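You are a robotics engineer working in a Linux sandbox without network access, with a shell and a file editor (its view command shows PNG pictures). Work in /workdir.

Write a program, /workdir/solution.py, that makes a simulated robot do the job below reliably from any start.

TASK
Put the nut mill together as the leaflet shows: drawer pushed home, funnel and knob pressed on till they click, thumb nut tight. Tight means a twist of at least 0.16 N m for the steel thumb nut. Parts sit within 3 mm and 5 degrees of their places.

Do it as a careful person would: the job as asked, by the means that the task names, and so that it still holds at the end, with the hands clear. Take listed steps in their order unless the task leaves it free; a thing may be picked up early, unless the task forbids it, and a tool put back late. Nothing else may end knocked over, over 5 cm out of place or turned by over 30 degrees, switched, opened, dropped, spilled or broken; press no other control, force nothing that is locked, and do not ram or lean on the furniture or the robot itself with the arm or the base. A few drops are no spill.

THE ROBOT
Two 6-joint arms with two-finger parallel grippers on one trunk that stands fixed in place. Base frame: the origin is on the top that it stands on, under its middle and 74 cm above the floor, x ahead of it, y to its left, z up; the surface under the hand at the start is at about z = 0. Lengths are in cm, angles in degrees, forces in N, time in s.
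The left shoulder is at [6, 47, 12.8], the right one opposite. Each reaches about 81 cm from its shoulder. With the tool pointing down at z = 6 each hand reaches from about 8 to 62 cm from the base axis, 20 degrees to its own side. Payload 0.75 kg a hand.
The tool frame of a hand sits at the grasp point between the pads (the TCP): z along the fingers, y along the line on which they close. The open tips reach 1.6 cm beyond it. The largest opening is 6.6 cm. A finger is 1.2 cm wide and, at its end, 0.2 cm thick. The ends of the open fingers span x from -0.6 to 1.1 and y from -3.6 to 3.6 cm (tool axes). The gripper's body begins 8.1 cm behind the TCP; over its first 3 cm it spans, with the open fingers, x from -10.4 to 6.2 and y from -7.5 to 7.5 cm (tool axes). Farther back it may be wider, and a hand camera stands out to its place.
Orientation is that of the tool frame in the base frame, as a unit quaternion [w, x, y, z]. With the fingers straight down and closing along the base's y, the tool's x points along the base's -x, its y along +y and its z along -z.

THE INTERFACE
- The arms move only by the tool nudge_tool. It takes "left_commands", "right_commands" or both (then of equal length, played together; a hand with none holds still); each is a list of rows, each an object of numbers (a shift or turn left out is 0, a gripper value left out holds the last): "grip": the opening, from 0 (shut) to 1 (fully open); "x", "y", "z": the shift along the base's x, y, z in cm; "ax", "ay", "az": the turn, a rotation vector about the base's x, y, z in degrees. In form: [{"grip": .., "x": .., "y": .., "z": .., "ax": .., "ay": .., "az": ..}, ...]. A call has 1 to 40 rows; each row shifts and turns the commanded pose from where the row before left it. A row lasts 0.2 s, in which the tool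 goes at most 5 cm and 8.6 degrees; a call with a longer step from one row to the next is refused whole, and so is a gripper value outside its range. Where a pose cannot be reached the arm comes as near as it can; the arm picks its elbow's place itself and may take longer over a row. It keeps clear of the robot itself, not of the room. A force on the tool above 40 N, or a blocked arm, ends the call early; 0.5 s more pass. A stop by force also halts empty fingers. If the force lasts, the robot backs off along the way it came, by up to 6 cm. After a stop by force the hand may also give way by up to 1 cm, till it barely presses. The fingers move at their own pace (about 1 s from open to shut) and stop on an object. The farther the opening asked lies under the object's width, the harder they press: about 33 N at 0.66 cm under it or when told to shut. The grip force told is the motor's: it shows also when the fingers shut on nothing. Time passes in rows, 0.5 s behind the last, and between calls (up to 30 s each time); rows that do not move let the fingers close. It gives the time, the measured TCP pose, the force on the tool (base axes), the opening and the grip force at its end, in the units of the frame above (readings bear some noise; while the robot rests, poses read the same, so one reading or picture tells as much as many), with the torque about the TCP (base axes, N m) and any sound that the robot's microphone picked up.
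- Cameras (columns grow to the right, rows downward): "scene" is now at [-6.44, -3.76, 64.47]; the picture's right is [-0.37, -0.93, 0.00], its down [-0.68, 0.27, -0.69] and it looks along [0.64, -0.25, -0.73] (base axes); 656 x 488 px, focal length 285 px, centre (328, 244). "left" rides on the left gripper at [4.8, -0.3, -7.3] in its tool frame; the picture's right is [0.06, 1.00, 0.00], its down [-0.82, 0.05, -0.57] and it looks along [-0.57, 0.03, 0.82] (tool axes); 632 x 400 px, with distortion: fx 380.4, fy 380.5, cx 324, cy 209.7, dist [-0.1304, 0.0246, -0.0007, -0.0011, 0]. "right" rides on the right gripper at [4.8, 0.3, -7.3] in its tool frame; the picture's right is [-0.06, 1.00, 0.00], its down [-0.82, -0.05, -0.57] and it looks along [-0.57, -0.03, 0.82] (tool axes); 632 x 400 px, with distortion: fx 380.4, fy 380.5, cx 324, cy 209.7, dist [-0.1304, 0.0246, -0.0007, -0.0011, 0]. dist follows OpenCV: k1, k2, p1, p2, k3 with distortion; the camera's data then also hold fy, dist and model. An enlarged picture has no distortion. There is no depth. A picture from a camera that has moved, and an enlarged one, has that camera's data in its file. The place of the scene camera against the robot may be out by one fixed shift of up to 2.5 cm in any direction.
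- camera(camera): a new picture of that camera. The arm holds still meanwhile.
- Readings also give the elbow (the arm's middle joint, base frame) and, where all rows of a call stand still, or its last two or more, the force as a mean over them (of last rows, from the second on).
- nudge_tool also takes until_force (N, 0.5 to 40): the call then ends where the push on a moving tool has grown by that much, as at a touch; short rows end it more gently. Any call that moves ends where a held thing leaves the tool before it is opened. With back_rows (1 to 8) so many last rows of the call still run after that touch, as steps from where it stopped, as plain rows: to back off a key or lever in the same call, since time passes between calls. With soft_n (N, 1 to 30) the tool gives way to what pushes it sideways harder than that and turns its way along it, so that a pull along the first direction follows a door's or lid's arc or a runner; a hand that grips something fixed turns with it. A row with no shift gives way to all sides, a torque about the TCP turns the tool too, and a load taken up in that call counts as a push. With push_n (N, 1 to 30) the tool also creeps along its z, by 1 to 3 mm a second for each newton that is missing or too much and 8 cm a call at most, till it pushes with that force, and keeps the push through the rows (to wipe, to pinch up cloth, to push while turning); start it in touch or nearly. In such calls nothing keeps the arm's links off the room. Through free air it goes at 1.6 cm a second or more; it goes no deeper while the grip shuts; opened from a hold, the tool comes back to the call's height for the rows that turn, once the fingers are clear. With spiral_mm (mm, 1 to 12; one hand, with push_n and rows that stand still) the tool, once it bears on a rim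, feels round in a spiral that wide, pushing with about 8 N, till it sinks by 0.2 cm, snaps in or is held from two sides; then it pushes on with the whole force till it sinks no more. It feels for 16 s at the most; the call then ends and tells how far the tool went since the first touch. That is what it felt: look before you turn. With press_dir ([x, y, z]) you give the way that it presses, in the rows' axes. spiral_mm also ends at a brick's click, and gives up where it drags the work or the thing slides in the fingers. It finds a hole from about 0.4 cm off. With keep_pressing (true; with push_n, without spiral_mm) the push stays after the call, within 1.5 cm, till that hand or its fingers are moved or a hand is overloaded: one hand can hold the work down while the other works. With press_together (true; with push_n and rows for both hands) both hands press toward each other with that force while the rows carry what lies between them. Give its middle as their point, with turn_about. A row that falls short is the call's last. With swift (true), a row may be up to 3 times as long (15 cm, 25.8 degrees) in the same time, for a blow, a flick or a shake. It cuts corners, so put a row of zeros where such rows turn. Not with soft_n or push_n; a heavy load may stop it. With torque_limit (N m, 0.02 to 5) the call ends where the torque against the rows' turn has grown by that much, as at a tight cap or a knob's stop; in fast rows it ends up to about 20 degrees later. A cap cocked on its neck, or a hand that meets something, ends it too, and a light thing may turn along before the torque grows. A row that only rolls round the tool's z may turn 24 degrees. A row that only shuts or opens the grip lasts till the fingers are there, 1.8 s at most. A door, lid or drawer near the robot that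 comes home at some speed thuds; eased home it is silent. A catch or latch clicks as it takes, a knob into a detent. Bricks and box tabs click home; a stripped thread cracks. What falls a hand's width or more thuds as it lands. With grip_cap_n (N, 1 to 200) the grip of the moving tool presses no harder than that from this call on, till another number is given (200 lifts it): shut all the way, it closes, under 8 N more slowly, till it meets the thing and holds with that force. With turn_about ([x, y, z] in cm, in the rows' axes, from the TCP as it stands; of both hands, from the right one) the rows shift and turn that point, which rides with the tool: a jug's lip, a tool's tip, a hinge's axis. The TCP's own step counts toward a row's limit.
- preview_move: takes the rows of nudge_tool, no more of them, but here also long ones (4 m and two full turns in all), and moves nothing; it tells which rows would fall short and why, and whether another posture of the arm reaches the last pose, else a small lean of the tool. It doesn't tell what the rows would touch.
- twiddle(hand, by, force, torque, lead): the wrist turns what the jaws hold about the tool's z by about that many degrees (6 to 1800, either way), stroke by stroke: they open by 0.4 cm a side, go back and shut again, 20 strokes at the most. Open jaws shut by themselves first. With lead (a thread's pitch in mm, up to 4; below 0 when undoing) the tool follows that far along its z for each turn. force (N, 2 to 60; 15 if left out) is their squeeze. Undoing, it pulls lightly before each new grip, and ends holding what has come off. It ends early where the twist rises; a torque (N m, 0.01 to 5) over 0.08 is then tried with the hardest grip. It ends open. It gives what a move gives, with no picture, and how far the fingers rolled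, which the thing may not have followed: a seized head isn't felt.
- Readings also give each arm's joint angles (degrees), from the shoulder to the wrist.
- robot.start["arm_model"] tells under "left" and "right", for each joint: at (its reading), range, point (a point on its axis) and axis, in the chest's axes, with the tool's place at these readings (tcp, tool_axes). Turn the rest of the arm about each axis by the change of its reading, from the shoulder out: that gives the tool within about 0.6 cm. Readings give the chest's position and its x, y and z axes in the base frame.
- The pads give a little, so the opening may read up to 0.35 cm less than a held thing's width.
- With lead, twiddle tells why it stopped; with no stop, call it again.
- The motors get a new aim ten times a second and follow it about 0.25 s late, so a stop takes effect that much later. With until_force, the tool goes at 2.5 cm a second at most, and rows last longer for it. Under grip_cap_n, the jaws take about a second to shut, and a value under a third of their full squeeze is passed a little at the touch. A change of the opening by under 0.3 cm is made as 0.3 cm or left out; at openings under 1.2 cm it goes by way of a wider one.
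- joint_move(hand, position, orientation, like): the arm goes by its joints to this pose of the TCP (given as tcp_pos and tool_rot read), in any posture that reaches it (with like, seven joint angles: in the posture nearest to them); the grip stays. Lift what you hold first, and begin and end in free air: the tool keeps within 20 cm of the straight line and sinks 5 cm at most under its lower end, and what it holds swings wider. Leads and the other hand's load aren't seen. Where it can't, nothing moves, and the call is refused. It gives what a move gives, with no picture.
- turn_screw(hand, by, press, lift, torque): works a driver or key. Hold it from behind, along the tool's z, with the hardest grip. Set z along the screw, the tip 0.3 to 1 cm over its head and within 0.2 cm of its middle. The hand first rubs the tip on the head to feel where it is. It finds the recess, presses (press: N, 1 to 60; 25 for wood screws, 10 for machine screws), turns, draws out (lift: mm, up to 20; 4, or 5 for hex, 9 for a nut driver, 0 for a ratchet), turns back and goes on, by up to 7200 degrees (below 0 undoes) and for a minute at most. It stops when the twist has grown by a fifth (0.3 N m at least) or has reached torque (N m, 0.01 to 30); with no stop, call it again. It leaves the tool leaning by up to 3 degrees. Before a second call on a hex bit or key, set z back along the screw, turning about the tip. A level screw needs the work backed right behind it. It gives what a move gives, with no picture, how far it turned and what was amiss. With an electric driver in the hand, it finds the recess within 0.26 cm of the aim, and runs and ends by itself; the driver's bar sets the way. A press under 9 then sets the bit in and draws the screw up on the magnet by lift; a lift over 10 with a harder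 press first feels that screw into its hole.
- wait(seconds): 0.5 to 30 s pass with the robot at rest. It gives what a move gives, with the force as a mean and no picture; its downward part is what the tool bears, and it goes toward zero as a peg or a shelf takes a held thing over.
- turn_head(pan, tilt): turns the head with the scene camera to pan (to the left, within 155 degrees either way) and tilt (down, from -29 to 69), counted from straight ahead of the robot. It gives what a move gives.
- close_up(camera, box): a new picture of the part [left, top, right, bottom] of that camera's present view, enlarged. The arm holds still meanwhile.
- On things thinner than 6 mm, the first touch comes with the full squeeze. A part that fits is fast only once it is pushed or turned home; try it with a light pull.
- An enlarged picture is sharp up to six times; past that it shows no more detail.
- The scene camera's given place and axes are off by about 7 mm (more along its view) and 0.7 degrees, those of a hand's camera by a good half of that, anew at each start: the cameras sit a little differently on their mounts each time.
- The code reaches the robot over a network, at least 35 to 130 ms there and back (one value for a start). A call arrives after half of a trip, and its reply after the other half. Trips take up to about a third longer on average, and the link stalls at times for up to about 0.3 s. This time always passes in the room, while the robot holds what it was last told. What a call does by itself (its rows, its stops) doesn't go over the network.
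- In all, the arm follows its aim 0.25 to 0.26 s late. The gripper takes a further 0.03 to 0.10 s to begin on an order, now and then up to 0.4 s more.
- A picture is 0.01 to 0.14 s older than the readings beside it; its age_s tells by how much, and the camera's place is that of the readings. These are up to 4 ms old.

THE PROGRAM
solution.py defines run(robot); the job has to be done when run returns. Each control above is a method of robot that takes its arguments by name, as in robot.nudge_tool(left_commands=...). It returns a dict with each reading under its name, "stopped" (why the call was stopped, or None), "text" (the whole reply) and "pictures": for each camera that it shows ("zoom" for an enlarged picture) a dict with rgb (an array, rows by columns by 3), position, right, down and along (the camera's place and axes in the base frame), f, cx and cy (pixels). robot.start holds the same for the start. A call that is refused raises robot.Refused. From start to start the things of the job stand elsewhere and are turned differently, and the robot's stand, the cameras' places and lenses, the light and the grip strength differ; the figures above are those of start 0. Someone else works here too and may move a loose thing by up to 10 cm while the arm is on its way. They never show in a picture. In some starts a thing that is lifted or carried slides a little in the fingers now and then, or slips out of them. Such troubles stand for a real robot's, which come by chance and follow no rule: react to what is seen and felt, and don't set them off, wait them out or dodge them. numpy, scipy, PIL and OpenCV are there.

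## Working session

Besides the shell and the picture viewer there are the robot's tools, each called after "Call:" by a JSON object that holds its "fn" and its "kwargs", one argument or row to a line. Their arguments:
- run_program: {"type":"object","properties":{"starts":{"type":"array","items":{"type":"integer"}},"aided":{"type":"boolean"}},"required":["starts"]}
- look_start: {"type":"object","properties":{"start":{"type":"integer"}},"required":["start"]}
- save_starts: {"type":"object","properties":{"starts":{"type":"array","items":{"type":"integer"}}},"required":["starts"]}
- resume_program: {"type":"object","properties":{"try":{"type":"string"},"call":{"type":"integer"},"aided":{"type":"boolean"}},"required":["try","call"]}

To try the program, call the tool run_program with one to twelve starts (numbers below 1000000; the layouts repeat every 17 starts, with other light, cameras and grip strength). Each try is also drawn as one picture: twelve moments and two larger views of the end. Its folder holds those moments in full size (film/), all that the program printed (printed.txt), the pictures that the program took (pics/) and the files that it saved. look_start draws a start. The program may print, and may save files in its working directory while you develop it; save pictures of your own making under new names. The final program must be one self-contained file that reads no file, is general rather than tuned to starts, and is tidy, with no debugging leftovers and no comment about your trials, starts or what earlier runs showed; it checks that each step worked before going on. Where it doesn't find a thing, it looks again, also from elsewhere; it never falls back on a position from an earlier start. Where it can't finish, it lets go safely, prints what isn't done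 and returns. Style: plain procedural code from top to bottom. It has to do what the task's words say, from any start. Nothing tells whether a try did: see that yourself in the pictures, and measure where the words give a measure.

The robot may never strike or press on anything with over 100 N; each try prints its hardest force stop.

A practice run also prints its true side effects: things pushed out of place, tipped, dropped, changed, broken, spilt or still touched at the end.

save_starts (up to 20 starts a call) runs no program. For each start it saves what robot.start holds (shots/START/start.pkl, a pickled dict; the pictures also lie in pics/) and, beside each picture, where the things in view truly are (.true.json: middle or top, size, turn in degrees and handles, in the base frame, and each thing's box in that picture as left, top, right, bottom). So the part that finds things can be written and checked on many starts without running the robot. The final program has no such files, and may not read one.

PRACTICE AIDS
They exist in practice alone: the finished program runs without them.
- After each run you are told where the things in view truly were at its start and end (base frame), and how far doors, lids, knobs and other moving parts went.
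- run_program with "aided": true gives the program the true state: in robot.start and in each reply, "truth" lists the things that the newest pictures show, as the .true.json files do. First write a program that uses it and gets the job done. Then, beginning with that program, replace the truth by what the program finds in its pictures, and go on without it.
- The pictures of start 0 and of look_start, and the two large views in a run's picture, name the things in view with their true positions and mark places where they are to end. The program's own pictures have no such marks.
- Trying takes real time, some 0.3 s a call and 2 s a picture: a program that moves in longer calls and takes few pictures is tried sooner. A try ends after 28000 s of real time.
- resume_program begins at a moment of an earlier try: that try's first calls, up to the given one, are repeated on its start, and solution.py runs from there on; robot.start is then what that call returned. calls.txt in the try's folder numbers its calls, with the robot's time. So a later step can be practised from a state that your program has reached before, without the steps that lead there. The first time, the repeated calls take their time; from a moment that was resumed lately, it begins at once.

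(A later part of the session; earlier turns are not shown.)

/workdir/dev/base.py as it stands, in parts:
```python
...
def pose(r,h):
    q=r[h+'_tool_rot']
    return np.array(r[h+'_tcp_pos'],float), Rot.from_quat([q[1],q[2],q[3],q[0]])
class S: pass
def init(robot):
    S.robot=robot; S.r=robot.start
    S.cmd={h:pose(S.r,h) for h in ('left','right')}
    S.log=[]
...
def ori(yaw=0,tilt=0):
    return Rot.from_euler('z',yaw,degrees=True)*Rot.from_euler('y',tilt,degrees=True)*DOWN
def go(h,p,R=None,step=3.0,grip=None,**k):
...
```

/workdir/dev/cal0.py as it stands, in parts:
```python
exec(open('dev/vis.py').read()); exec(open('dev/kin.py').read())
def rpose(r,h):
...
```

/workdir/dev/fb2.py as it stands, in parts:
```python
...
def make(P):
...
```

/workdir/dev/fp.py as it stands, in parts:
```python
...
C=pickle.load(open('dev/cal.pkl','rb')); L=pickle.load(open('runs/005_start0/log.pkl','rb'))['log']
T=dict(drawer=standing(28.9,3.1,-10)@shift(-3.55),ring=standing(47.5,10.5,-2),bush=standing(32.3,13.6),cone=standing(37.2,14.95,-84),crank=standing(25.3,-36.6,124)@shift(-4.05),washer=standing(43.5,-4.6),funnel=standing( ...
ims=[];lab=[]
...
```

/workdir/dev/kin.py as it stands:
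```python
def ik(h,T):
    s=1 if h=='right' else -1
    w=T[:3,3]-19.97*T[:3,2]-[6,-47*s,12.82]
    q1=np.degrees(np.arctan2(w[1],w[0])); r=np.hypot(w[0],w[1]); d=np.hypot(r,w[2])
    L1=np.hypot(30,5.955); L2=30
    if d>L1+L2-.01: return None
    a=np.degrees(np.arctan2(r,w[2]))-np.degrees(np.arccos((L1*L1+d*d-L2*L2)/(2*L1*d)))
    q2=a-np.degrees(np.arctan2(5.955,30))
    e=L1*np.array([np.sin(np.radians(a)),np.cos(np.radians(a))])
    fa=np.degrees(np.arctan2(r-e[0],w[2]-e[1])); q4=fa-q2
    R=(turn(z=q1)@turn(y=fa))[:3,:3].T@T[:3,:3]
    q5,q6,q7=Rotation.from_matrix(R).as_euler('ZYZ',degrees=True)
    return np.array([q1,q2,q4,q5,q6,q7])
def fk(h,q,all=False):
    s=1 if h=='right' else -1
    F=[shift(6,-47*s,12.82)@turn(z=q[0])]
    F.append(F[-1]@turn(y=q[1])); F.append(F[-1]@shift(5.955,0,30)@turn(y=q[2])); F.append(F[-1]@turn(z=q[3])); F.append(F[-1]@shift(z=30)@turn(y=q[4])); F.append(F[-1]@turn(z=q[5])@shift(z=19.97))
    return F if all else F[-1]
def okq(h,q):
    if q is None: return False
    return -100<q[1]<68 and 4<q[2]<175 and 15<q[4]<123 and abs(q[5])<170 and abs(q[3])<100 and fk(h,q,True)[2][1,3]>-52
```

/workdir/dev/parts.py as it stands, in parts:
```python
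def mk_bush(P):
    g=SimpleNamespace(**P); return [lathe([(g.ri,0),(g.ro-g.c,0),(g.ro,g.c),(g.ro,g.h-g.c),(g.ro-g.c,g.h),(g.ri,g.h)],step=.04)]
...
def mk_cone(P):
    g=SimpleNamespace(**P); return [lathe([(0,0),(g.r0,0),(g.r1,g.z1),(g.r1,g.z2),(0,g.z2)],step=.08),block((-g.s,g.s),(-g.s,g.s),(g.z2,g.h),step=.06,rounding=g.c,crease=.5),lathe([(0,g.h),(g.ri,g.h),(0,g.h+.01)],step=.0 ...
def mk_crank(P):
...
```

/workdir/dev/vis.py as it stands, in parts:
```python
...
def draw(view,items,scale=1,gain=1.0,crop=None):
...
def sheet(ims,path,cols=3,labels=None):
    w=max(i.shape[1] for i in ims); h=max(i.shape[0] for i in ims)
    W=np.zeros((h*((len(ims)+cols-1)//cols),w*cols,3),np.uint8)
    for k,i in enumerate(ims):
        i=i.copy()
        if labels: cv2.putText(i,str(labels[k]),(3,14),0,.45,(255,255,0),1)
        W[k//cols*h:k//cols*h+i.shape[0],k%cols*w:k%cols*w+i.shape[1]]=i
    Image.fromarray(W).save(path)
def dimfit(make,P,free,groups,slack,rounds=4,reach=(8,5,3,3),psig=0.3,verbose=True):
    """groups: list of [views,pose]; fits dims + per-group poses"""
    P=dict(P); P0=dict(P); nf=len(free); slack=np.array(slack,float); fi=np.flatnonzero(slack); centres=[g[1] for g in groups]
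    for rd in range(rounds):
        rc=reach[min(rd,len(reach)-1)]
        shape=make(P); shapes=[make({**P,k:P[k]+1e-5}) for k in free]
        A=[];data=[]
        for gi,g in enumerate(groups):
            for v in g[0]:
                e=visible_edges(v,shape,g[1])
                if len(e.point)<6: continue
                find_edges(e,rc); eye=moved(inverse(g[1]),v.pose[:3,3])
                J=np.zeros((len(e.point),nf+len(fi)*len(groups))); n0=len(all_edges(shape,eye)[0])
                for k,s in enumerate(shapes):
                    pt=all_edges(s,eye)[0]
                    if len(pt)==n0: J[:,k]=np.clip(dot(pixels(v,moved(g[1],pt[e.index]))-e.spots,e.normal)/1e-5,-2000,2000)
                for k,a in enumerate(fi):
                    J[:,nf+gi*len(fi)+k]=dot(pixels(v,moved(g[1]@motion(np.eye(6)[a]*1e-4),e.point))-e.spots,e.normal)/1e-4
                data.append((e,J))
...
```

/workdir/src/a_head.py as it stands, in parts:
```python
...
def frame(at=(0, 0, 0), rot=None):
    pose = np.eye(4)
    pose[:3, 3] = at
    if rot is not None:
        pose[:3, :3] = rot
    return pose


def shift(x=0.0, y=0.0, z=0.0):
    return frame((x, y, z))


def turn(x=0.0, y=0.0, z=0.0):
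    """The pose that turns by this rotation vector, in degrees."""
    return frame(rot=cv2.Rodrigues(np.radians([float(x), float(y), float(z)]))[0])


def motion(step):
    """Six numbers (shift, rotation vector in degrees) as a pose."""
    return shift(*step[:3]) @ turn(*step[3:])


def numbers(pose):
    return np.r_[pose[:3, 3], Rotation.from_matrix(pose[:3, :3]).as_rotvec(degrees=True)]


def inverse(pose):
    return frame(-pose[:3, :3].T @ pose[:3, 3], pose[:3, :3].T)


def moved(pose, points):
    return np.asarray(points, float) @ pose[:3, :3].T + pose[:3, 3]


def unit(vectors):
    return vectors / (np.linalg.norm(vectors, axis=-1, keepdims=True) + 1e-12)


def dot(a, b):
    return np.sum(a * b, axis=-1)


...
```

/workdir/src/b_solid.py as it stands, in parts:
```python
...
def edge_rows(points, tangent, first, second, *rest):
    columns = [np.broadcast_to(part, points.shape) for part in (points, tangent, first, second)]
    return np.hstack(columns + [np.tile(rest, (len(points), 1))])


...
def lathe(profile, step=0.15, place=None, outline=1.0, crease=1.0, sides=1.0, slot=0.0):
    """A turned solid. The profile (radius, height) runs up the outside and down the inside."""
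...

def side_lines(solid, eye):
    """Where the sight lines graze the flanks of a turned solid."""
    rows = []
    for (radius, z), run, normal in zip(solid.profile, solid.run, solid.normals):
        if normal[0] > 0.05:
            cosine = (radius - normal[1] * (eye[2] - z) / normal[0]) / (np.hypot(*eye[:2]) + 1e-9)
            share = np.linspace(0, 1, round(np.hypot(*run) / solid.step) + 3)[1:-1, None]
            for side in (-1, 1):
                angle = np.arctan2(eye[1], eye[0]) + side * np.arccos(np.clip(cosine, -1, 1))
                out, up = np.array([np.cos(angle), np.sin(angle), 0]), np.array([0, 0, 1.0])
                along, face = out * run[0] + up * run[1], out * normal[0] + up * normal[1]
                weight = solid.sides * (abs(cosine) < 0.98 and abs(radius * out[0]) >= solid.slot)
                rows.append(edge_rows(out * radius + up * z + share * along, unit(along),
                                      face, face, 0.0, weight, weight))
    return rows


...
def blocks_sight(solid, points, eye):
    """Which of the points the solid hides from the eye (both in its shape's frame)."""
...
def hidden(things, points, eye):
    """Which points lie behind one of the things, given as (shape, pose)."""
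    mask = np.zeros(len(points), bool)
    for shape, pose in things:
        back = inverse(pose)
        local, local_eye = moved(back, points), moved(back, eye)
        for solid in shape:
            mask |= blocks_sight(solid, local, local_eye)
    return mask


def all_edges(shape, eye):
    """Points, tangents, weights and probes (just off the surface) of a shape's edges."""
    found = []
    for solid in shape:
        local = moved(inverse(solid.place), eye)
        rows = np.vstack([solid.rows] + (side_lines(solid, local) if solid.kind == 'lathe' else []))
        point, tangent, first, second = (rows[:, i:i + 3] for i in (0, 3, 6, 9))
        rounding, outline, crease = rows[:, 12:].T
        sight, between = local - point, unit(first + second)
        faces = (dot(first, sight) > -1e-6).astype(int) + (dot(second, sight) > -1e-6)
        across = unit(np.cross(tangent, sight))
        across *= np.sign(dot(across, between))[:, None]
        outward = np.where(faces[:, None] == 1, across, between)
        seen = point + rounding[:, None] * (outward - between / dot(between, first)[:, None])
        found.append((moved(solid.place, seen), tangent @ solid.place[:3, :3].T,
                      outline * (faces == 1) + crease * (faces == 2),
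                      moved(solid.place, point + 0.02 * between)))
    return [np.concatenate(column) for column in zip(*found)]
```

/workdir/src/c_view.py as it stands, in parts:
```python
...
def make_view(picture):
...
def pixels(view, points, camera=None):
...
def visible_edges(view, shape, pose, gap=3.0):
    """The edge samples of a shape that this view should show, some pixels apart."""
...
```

View /workdir/pics/a.png

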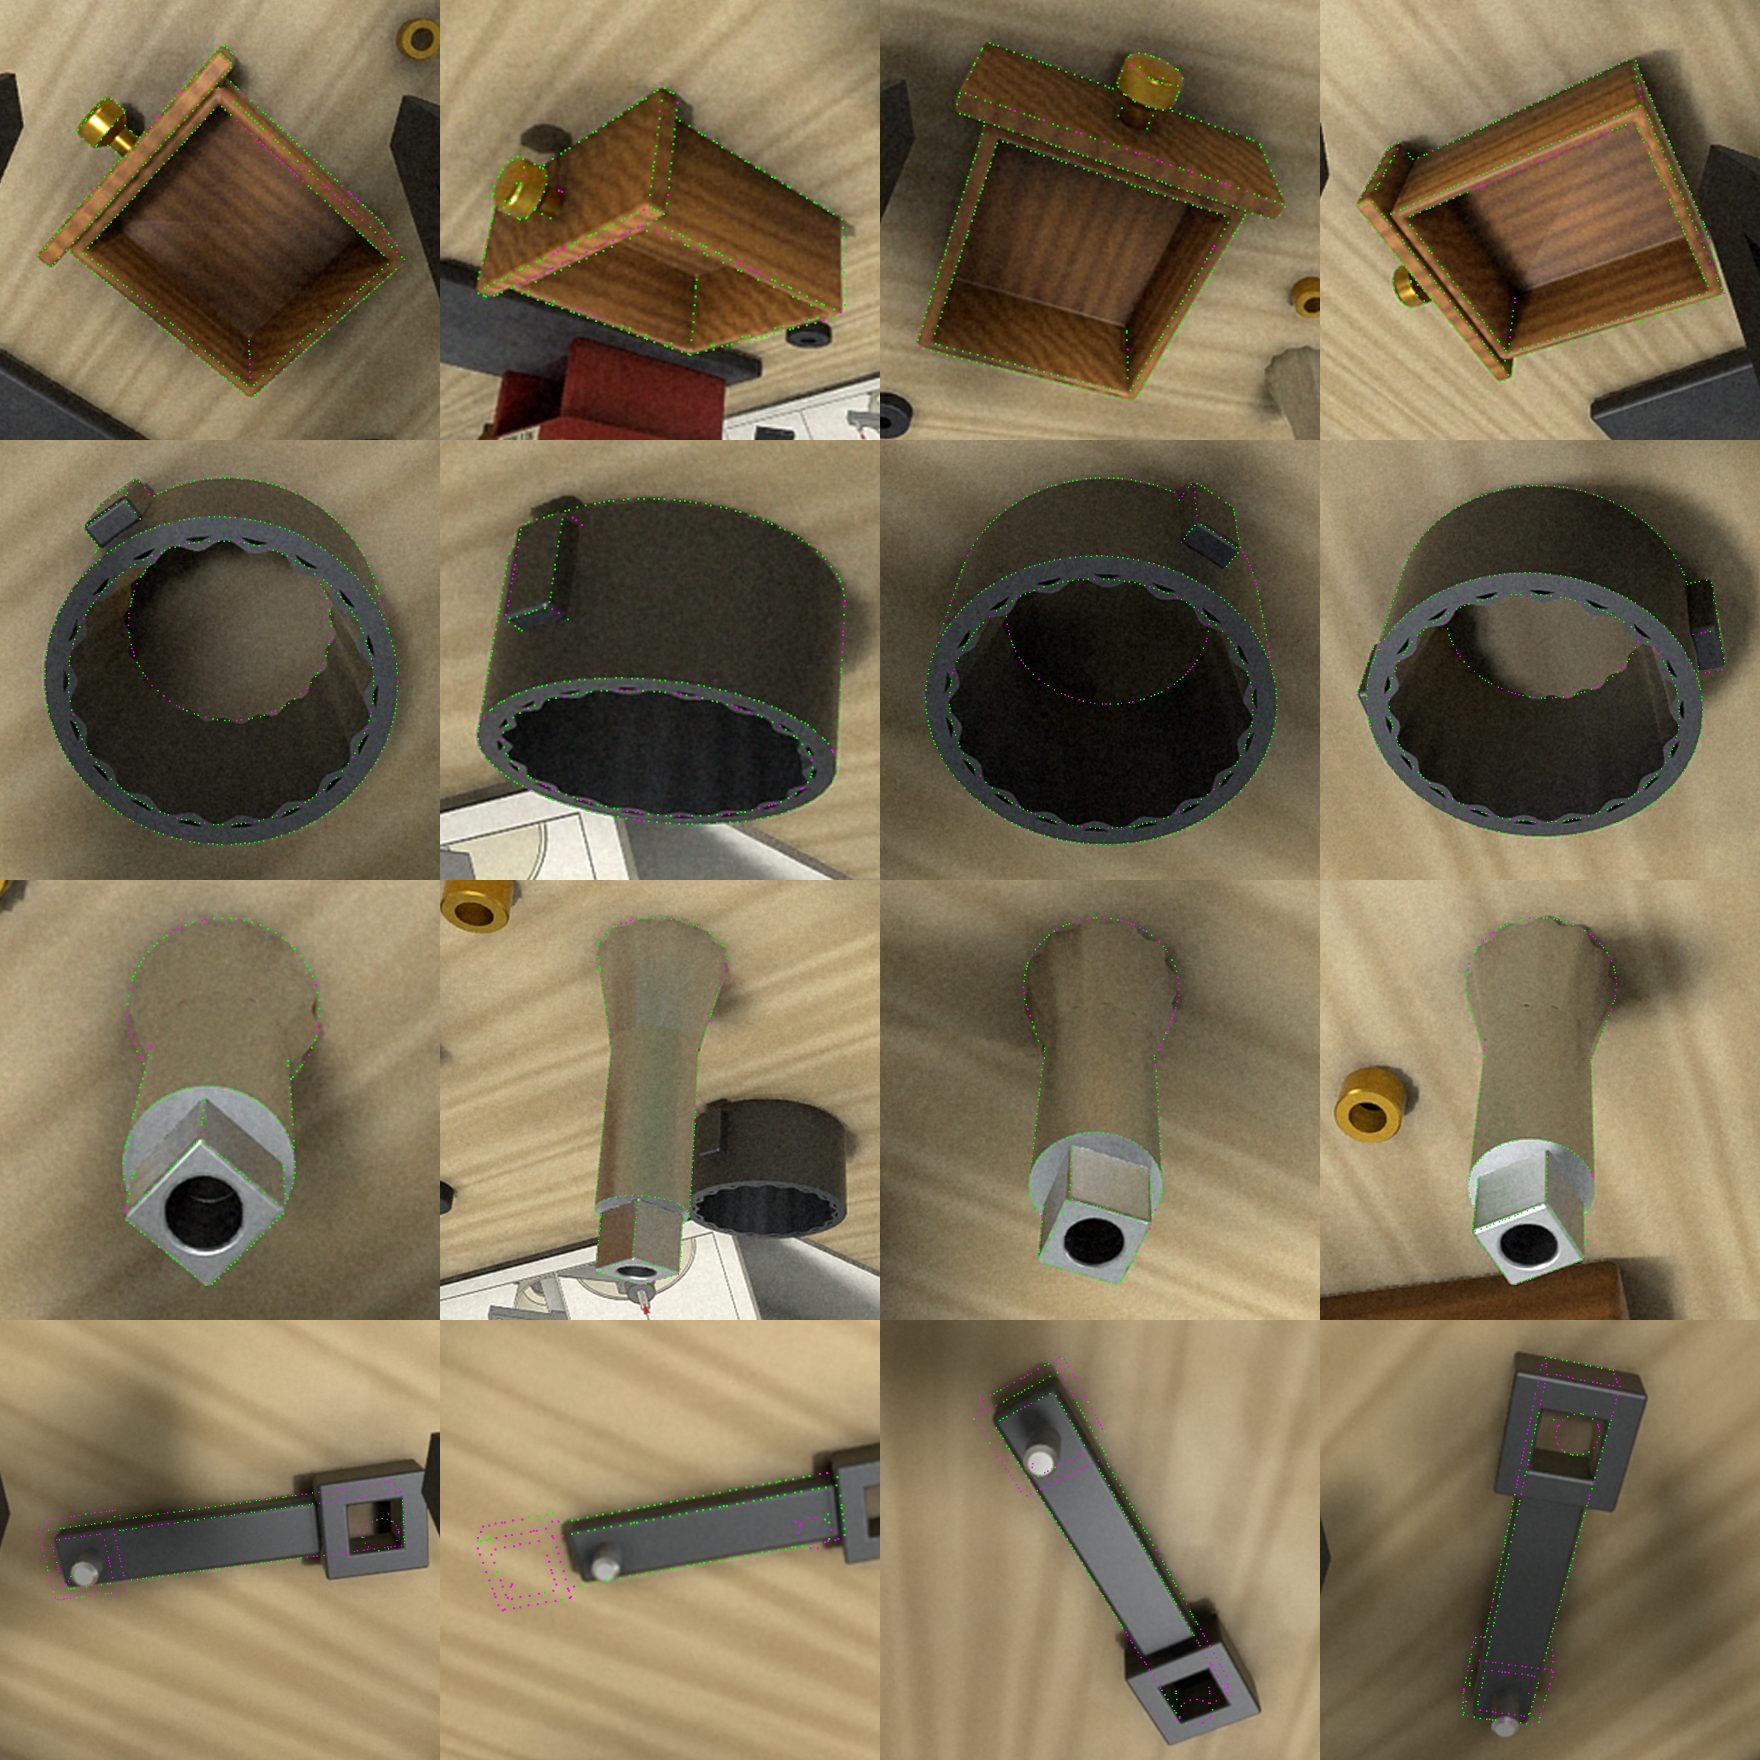

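```bash
cd /workdir; sed -i 's/crank=standing(25.3,-36.6,124)/crank=standing(25.3,-36.6,-56)/; s/((0,180) if n==.crank. else (0,))/(0,)/' dev/fp.py; sed -i 's/lathe(\[(0,g.h),(g.ri,g.h),(0,g.h+.01)\],step=.04,sides=0)/lathe([(g.ri,g.h-.01),(g.ri+.01,g.h),(g.ri,g.h)],step=.04,sides=0,outline=0)/' dev/parts.py
python3 - <<'EOF'
s=open('/workdir/dev/parts.py').read()
s=s.replace("lathe([(g.ri,g.h-.01),(g.ri+.01,g.h),(g.ri,g.h)],step=.04,sides=0,outline=0)","circle(g.ri,g.h)")
s='''def circle(radius,z,step=.05,weight=1.):
    solid=lathe([(0,z-1),(radius,z-1),(radius,z),(0,z)],step=step,sides=0)
    solid.rows=solid.rows[solid.rows[:,2]==z]; solid.rows[:,6:12]=[0,0,1,0,0,1]; solid.rows[:,13:]=weight
    solid.profile=solid.run=solid.normals=np.zeros((0,2))
    return solid
'''+s
open('/workdir/dev/parts.py','w').write(s)
EOF
python3 dev/fp.py cone bush washer; python3 dev/fp.py crank funnel knob nut
```

```text
cone [ 0.018  0.044 -0.03 ] 0.69
cone [-0.015  0.111 -0.192] 0.66
cone [-0.042  0.018 -0.045] 0.68
cone [ 0.078 -0.015 -0.051] 0.73
n 1323 inl 0.89 rms 0.51
r0=1.727(0.012), r1=1.110(0.004), z1=2.837(0.087), z2=7.244(0.024), s=0.679(0.010), h=8.667(0.022), c=-0.018(0.036), ri=0.473(0.004)
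bush [ 0.009  0.049 -0.01 ] 0.79
bush [ 0.052  0.035 -0.114] 0.91
bush [-0.099  0.061 -0.037] 0.77
bush [ 0.068  0.038 -0.039] 0.83
n 1515 inl 0.94 rms 0.31
ri=0.457(0.002), ro=0.808(0.002), h=1.008(0.005), c=0.052(0.001)
washer [-0.029 -0.028 -0.021] 0.83
n 518 inl 0.85 rms 0.29
ri=0.453(0.004), ro=1.302(0.004), h=0.808(0.008), c=0.052(0.003)
crank [-0.007  0.083  0.023] 0.75
crank [-0.06   0.043  0.   ] 0.88
crank [-0.078  0.091  0.086] 0.79
crank [ 0.061 -0.034  0.   ] 0.9
n 1611 inl 0.91 rms 0.49
a=1.482(0.013), h=1.390(0.035), c=0.043(0.053), s=0.772(0.014), l=9.603(0.032), w=0.883(0.016), z0=-0.139(0.055), t=0.988(0.045), c2=0.228(0.072), pr=0.379(0.016), ph=2.247(0.045), pc=0.221(0.070), pd=0.099(0.021), px=8.534(0.024)
funnel [-0.074 -0.058  0.001] 0.41
funnel [ 0.03   0.031 -0.188] 0.44
funnel [ 0.149 -0.018 -0.003] 0.38
funnel [-0.091  0.043  0.002] 0.43
n 2057 inl 0.88 rms 0.33
r0=3.816(0.017), z1=3.395(0.099), rt=5.824(0.011), h=6.452(0.023), ru=5.552(0.011), r2=2.370(0.008), z2=3.348(0.029), ri=2.365(0.079), th=0.126(0.168)
knob [0.04  0.005 0.015] 0.67
knob [-0.059  0.044 -0.045] 0.4
knob [-0.002 -0.073 -0.049] 0.46
knob [ 0.032  0.013 -0.022] 0.51
n 889 inl 0.8 rms 0.51
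r0=0.878(0.008), z0=0.848(0.025), r1=1.247(0.010), z1=1.503(0.030), r2=1.351(0.004), z2=2.132(0.024), r3=1.253(0.006), z3=2.733(0.017), r4=0.848(0.067), h=3.084(0.049)
nut [ 0.032 -0.034  0.001] 0.56
nut [-0.011 -0.042 -0.02 ] 0.61
nut [-0.016 -0.061 -0.015] 0.52
nut [ 0.024 -0.033  0.027] 0.67
n 1597 inl 0.79 rms 0.59
ri=0.433(0.002), ro=1.463(0.003), h=1.514(0.015), c=0.002(0.003)
```

View /workdir/pics/a.png

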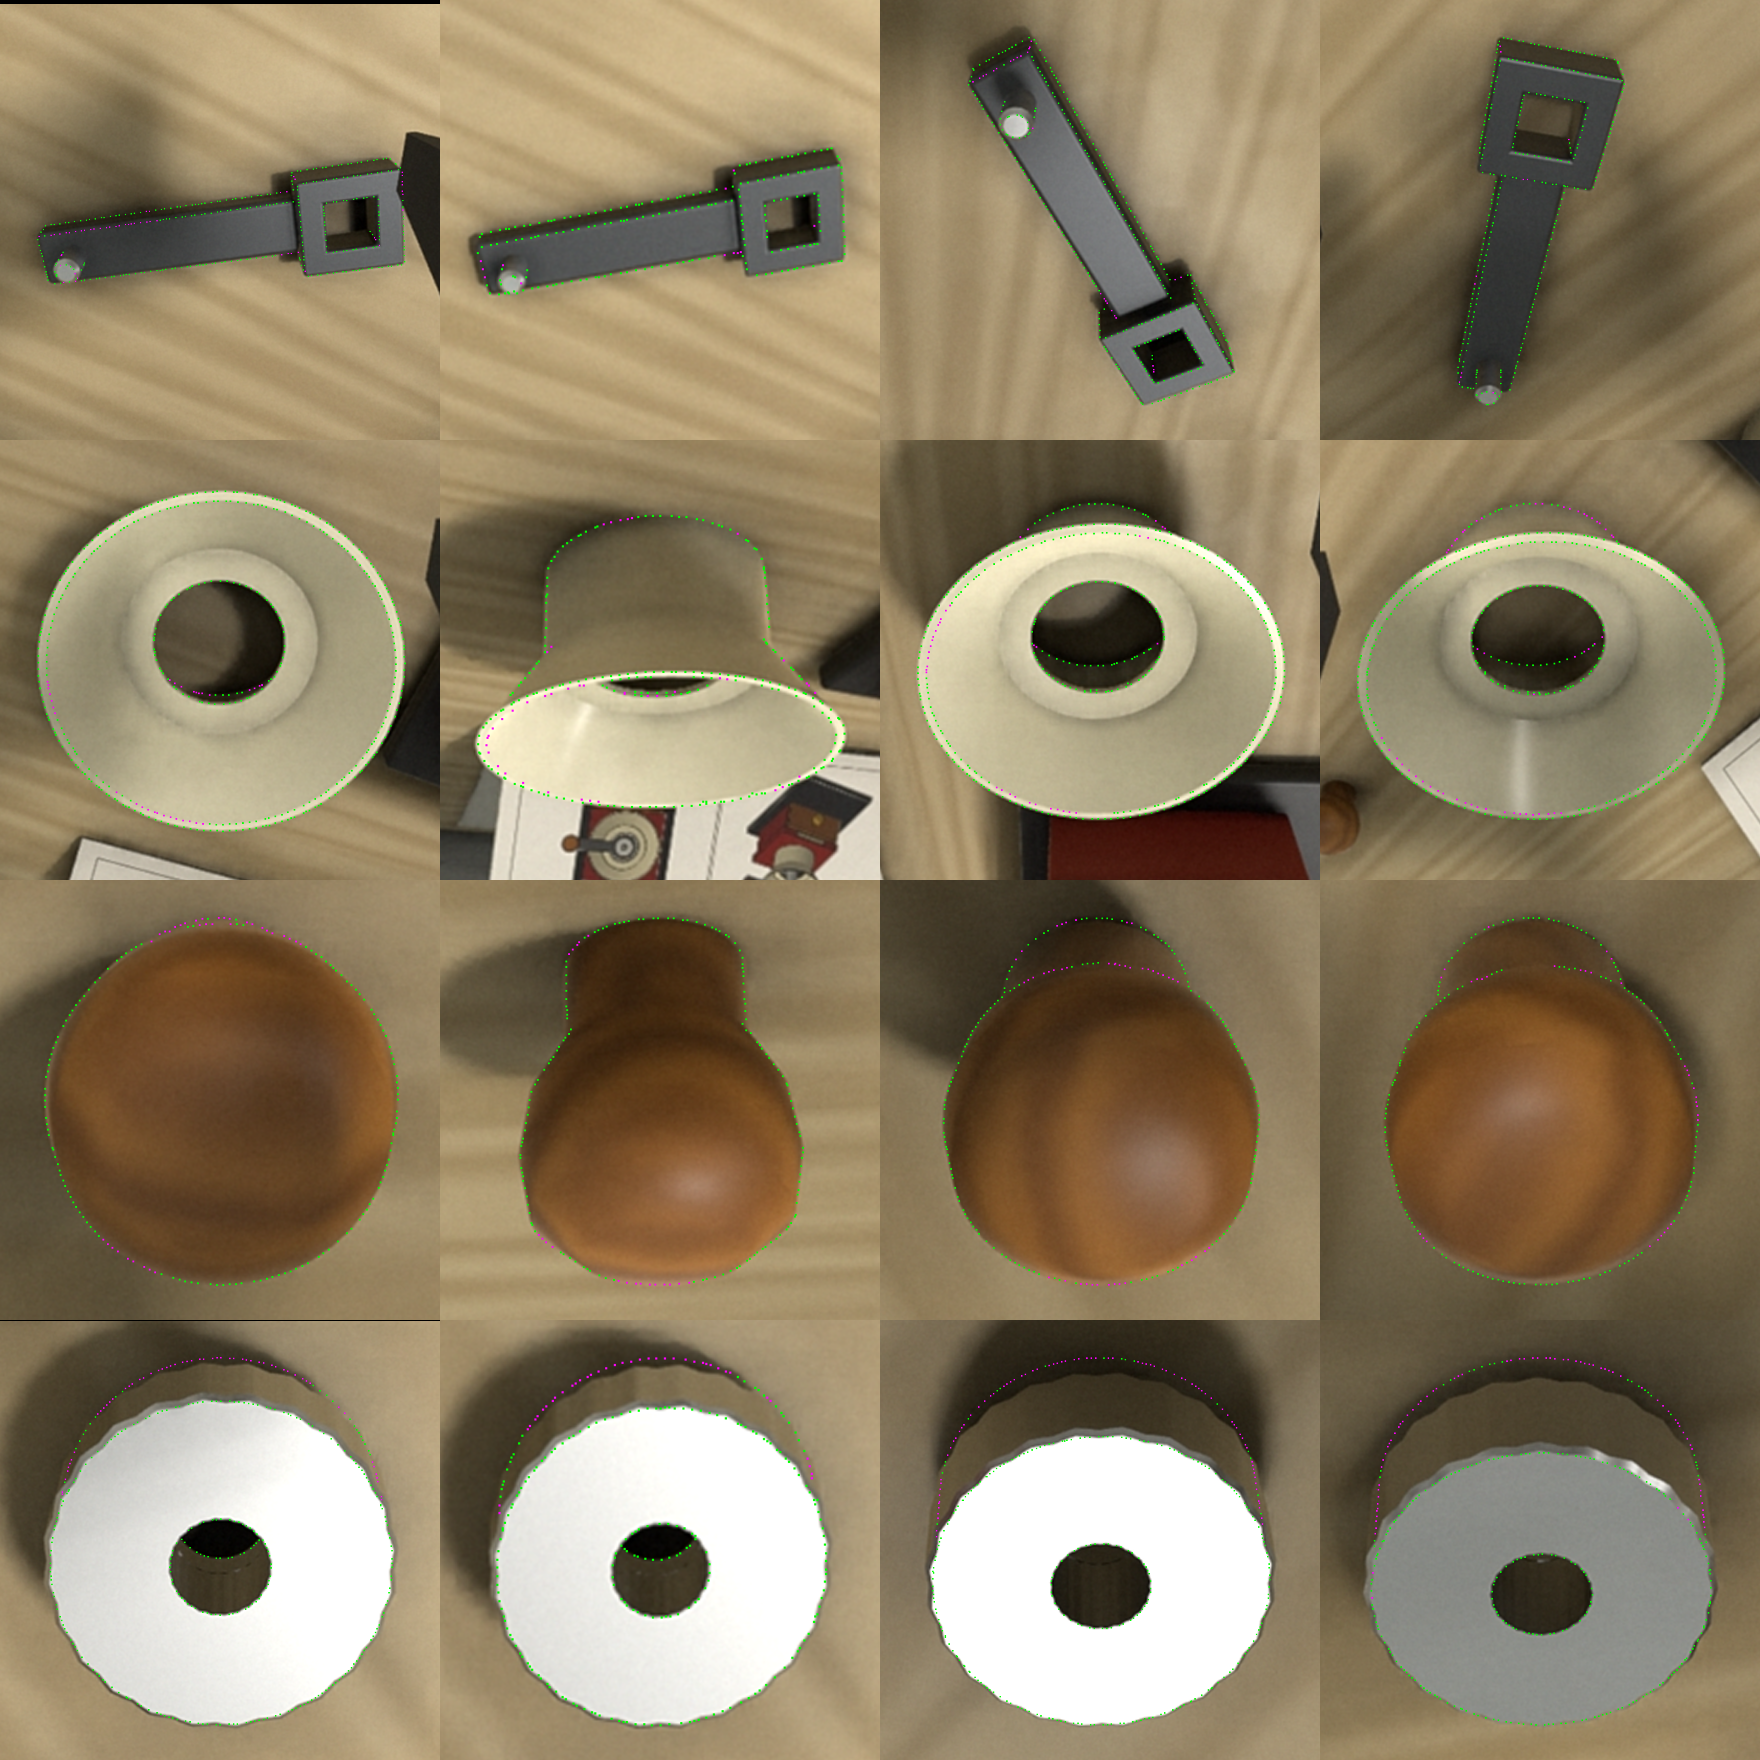

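```bash
cd /workdir
python3 - <<'EOF'
s=open('/workdir/src/b_solid.py').read()
s=s.replace('''def side_lines(solid, eye):''','''def wire(points, weight=1.0):
    """An edge that is drawn through these points and hides nothing."""
    points = np.asarray(points, float)
    rows = edge_rows(points, unit(np.gradient(points, axis=0)), 0.0, 0.0, 0.0, weight, weight)
    return SimpleNamespace(kind='wire', rows=rows, place=np.eye(4))


def circle(radius, z, step=0.05, weight=1.0):
    angles = np.arange(0, 2 * np.pi, step / radius)
    return wire(np.c_[radius * np.cos(angles), radius * np.sin(angles), z + 0 * angles], weight)


def side_lines(solid, eye):''')
s=s.replace("        for solid in shape:\n            mask |= blocks_sight(solid, local, local_eye)","        for solid in shape:\n            if solid.kind != 'wire':\n                mask |= blocks_sight(solid, local, local_eye)")
s=s.replace("between / dot(between, first)[:, None])","between / (dot(between, first)[:, None] + 1e-9))")
s=s.replace("moved(solid.place, point + 0.02 * between)))","moved(solid.place, point + 0.02 * (between + unit(sight)))))")
open('/workdir/src/b_solid.py','w').write(s)
s=open('/workdir/dev/parts.py').read(); s=s[s.index('def mk_bush'):]; open('/workdir/dev/parts.py','w').write(s)
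EOF
cat > dev/ff.py <<'EOF'
__name__='x'
exec(open('dev/cal0.py').read())
C=pickle.load(open('dev/cal.pkl','rb'))
L=pickle.load(open('runs/006_start13/log.pkl','rb'))['log']
M,x=C['006_start13','right']; v=make_view(L[67]['pic']); v.pose=M@motion(x[6:12])
obs={6.6:{1:[(459,121),(454,155),(549,400),(632,165)],-1:[(207,136),(213,168),(148,400),(0,210)]},
2.97:{1:[(390,124),(389,157),(458,400),(609,193)],-1:[(274,130),(278,163),(234,400),(94,218)]},
1.68:{1:[(366,125),(365,158),(431,400),(568,196)],-1:[(298,129),(301,162),(269,400),(123,217)]}}
def res(p):
    A,B=p[:3],p[3:6]; Cc=np.r_[p[6:8],-3]; D=np.r_[p[8:10],-2]; A2=A+[0,.12,0]; out=[]
    for w,o in obs.items():
        for s,us in o.items():
            f=lambda X:pixels(v,(X+[0,w/2,0])*[1,s,1])
            out+=list(f(A)-us[0])+list(f(B)-us[1])
            for a,b,u in ((B,Cc,us[2]),(A2,D,us[3])):
                pts=np.array([f(a+(b-a)*t) for t in np.linspace(.2,2,30)]); i=np.argmin(np.linalg.norm(pts-u,axis=1)[:-1]); t=unit(pts[i+1]-pts[i]); d=u-pts[i]; out.append(t[0]*d[1]-t[1]*d[0])
    return np.array(out)
s=least_squares(res,[.6,0,1.6,-.6,0,1.6,-1,.2,1.2,2]); print(s.x,s.fun.round(1))
EOF
python3 dev/ff.py
```

```text
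[ 0.804  0.045  1.513 -0.131  0.035  1.434 -2.095  0.631  1.579  1.456] [-1.6  0.6 -0.4 -0.3 -2.3 -1.  -1.3 -0.9 -0.2 -1.  -1.4  1.5 -0.9  0.3 -1.   0.6 -1.2 -4.1 -1.4  0.6 -0.9  0.3 -2.9 -8.2 -1.6  0.5 -0.6  0.7 -6.7 -4.6 -1.1  0.1 -0.5 -0.  -6.6 -4. ]
```

```bash
cd /workdir; cat >> dev/ff.py <<'EOF'
p0=v.pose.copy()
def res2(p):
    v.pose=p0@motion(p[10:]); return np.r_[res(p[:10]),p[10:]/[.05,.05,.05,.2,.2,.5]]
s=least_squares(res2,np.r_[s.x,np.zeros(6)]); print(s.x,s.fun.round(1))
p=s.x; P=dict(ax=p[0],ay=p[1],az=p[2],bx=p[3],by=p[4],bz=p[5],cx=p[6],cy=p[7],dx=p[8],dy=p[9],oy=p[1]+.12,ox=p[0],ex=p[3],ey=p[4])
def mkf(P,w):
    g=SimpleNamespace(**P); out=[]
    for s in (1,-1):
        for a,b,t0,t1,n in (((g.ax,g.ay,g.az),(g.bx,g.by,g.bz),.15,.85,12),((g.ex,g.ey,g.bz),(g.cx,g.cy,-3),.03,1.2,60),((g.ox,g.oy,g.az),(g.dx,g.dy,-2),.03,.85,50)):
            a,b=np.array(a),np.array(b); out.append(wire((a+np.linspace(t0,t1,n)[:,None]*(b-a)+[0,w/2,0])*[1,s,1]))
    return out
ims=[]
for i in (67,69,70):
    v=make_view(L[i]['pic']); v.pose=p0@motion(p[10:]); ims.append(draw(v,[(mkf(P,L[i]['r']['right_gripper_width']),np.eye(4))],gain=2.5))
v=make_view(L[72]['pic']); ims.append(draw(v,[],gain=4))
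sheet([cv2.resize(i,None,fx=1.5,fy=1.5) for i in ims],'pics/a.png',2); print(P)
EOF
python3 dev/ff.py
```

```text
[ 0.804  0.045  1.513 -0.131  0.035  1.434 -2.095  0.631  1.579  1.456] [-1.6  0.6 -0.4 -0.3 -2.3 -1.  -1.3 -0.9 -0.2 -1.  -1.4  1.5 -0.9  0.3 -1.   0.6 -1.2 -4.1 -1.4  0.6 -0.9  0.3 -2.9 -8.2 -1.6  0.5 -0.6  0.7 -6.7 -4.6 -1.1  0.1 -0.5 -0.  -6.6 -4. ]
[ 0.805  0.044  1.509 -0.125  0.034  1.421 -2.065  0.617  1.624  1.328 -0.105  0.005  0.005  0.021  0.355  0.328] [-0.7  0.   0.7 -1.   1.5  1.9 -0.5 -0.4  0.6 -0.4  2.1  2.9  0.2  0.   0.2  0.2  2.5 -1.3 -0.3  0.8  0.2  0.5  1.2 -5.4 -0.4  0.3  0.6  0.5 -3.1 -2.5  0.1  0.2  0.6  0.1 -2.2 -0.3 -2.1  0.1  0.1
  0.1  1.8  0.7]
{'ax': np.float64(0.8045059392799564), 'ay': np.float64(0.04396017141130243), 'az': np.float64(1.508534082958335), 'bx': np.float64(-0.12488329978540046), 'by': np.float64(0.03440719966583983), 'bz': np.float64(1.4209458824937238), 'cx': np.float64(-2.064553182678615), 'cy': np.float64(0.6170807138357355), 'dx': np.float64(1.624211349379392), 'dy': np.float64(1.3284879264089713), 'oy': np.float64(0.16396017141130242), 'ox': np.float64(0.8045059392799564), 'ex': np.float64(-0.12488329978540046), 'ey': np.float64(0.03440719966583983)}
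```

View /workdir/pics/a.png

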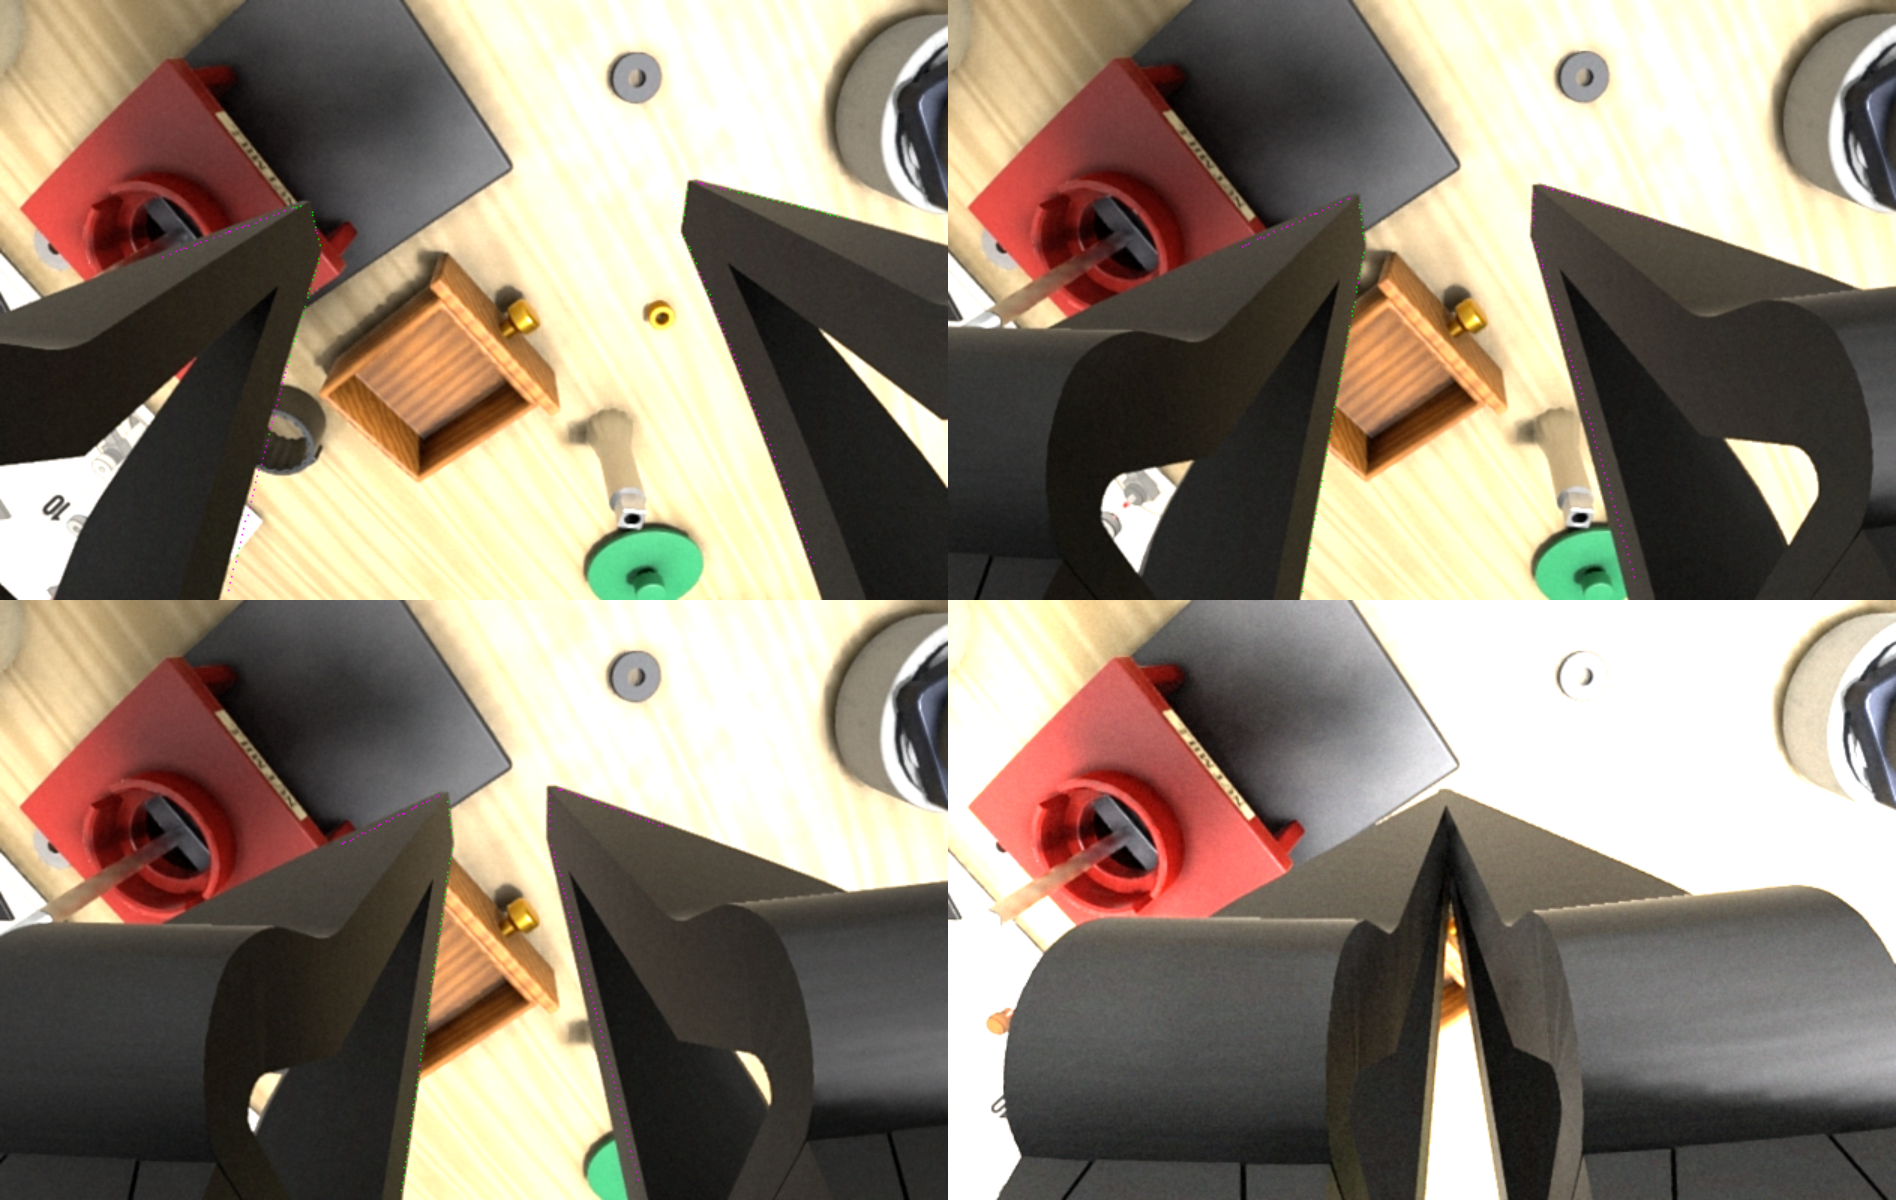

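```bash
cd /workdir; python3 - <<'EOF'
s=open('dev/vis.py').read()
s=s.replace("""        shape=make(P); shapes=[make({**P,k:P[k]+1e-5}) for k in free]
        A=[];data=[]""","""        cache={};data=[]""")
s=s.replace("""                e=visible_edges(v,shape,g[1])
                if len(e.point)<6""","""                ex=getattr(v,'ex',{}); key=str(ex)
                if key not in cache: cache[key]=make({**P,**ex}),[make({**P,**ex,k:P[k]+1e-5}) for k in free]
                shape,shapes=cache[key]
                e=visible_edges(v,shape,g[1])
                if len(e.point)<6""")
open('dev/vis.py','w').write(s)
EOF
cat > dev/ff2.py <<'EOF'
__name__='x'
exec(open('dev/cal0.py').read())
C=pickle.load(open('dev/cal.pkl','rb'))
P={'ax': 0.8045, 'ay': 0.044, 'az': 1.5085, 'bx': -0.125, 'by': 0.0344, 'bz': 1.42, 'cx': -2.06, 'cy': 0.617, 'dx': 1.624, 'dy': 1.328, 'oy': 0.164, 'ox': 0.8045, 'ex': -0.125, 'ey': 0.0344}
def mkf(P):
    g=SimpleNamespace(**P); out=[]
    for s in (1,-1):
        for a,b,t0,t1,n in (((g.ax,g.ay,g.az),(g.bx,g.by,g.bz),.15,.85,12),((g.ex,g.ey,g.bz),(g.cx,g.cy,-3),.03,1.2,60),((g.ox,g.oy,g.az),(g.dx,g.dy,-2),.03,.85,50)):
            a,b=np.array(a),np.array(b); out.append(wire((a+np.linspace(t0,t1,n)[:,None]*(b-a)+[0,g.w/2,0])*[1,s,1]))
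    return out
groups=[]
for (run,h),(M,x) in C.items():
    L=pickle.load(open('runs/%s/log.pkl'%run,'rb'))['log']; vs=[]
    for e in L:
        if e['cam']==h and e['tag'].startswith('fingers') and e['r'][h+'_gripper_width']>1:
            v=make_view(e['pic']); v.pose=M@motion(x[6:12]); v.ex=dict(w=e['r'][h+'_gripper_width']); vs.append(v)
    print([v.ex['w'] for v in vs])
    groups.append([vs,np.eye(4)])
P=dimfit(mkf,P,list(P),groups,[.05,.05,.05,.2,.2,.5],reach=(14,10,8,5,3,3),rounds=6,psig=.5)
for g in groups: print(numbers(g[1]))
sheet([draw(v,[(mkf({**P,**v.ex}),g[1])],gain=2.5) for g in groups[:2] for v in (g[0][0],g[0][2],g[0][3])],'pics/a.png',3)
EOF
python3 dev/ff2.py
```

```text
[6.6, 4.6, 2.99, 1.69, 1.61, 2.99, 6.6]
[6.6, 4.6, 2.99, 1.69, 1.61, 2.99, 6.6]
[6.61, 4.61, 3.01, 1.69, 1.6, 3.01, 6.61]
[6.61, 4.61, 3.01, 1.69, 1.6, 3.01, 6.61]
[6.6, 4.6, 3.0, 1.7, 1.6, 3.0, 6.6]
[6.6, 4.6, 3.0, 1.7, 1.6, 3.0, 6.6]
n 8749 inl 0.99 rms 0.2
ax=0.805(0.500), ay=-0.004(0.009), az=1.439(0.042), bx=-0.125(0.500), by=-0.009(0.010), bz=1.435(0.044), cx=-1.663(0.023), cy=0.446(0.003), dx=1.623(0.023), dy=1.718(0.026), oy=0.158(0.031), ox=0.954(0.024), ex=-0.040(0.027), ey=-0.009(0.006)
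[-0.108 -0.005 -0.113 -0.128  0.076 -0.035]
[ 0.089 -0.049  0.101  0.14  -0.109 -0.042]
[-0.071 -0.051 -0.037 -0.125  0.021 -0.249]
[ 0.076  0.076  0.129 -0.071 -0.057  0.314]
[-0.049  0.009 -0.049 -0.162  0.074 -0.075]
[ 0.07  -0.022 -0.031  0.128 -0.009  0.493]
```

```bash
cd /workdir
cat > dev/e4.py <<'EOF'
def rp(h):
    r=S.r; q=r[h+'_tool_rot']; return frame(r[h+'_tcp_pos'],Rotation.from_quat(q[1:]+q[:1]).as_matrix())
def send(h,qs,**k):
    rows=[]; T=S.aim
    for q in qs:
        N=fk(h,q); rows.append(dict(zip(('x','y','z','ax','ay','az'),map(float,np.r_[N[:3,3]-T[:3,3],numbers(N@inverse(T))[3:]])))); T=N
    S.r=S.robot.nudge_tool(**{h+'_commands':rows},**k); S.aim=T
def run(robot):
    init(robot); h='right'; np.set_printoptions(precision=3)
    go('left',[30,40,30],ori(0)); go(h,[36,-17,27],ori(30))
    S.aim=frame(S.cmd[h][0],S.cmd[h][1].as_matrix()); T0=S.aim.copy(); rng=np.random.default_rng(1)
    def rep(T): return np.r_[rp(h)[:3,3]-T[:3,3],ik(h,rp(h))-ik(h,T)]
    for name,amp,n,rep_ in (('direct',0,1,1),('d.5x8',.5,8,1),('d.8x10',.8,10,1),('d.5x8 slow',.5,8,2),('d.8x16',.8,16,1),('d1.5x12',1.5,12,1)):
        E=[]
        for i in range(8):
            T=shift(*rng.uniform(-.5,.5,3))@T0@turn(*rng.uniform(-1,1,3)); q=ik(h,T)
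            send(h,[q+amp*(1-k/n)*(-1)**k*np.array([.5,.7,1,1,1,1]) for k in range(n) for _ in range(rep_)]+[q]); E.append(rep(T))
            if name=='direct': print(E[-1])
        print(name,'mean',np.mean(E,0),'sd',np.std(E,0))
    for k in range(3):
        S.r=robot.wait(seconds=2); print('wait',rep(T))
    lo,hi=np.zeros(6),np.zeros(6); c=ik(h,S.aim)
    for s in (1,-1):
        c=c+s*1.2; send(h,[c,c]); (hi if s>0 else lo)[:]=c-ik(h,rp(h))
    print('lo',lo,'hi',hi)
    for i in range(10):
        T=shift(*rng.uniform(-.3,.3,3))@T0 if i<5 else shift(z=-.2)@T; out=[]
        for it in range(3):
            q=ik(h,rp(h)); d=ik(h,T)-q
            c=np.where(d>.03,q+d+hi,np.where(d<-.03,q+d+lo,q+(lo+hi)/2)); send(h,[c,c]); q1=ik(h,rp(h))
            hi=np.where(q1-q>.1,.5*hi+.5*(c-q1),hi); lo=np.where(q1-q<-.1,.5*lo+.5*(c-q1),lo); out.append(rep(T)[:3])
        print(np.concatenate(out),rep(T)[3:])
    print('lo',lo,'hi',hi)
EOF
cat src/a_head.py dev/base.py dev/kin.py dev/e4.py > solution.py
```

```text
(no output)
```

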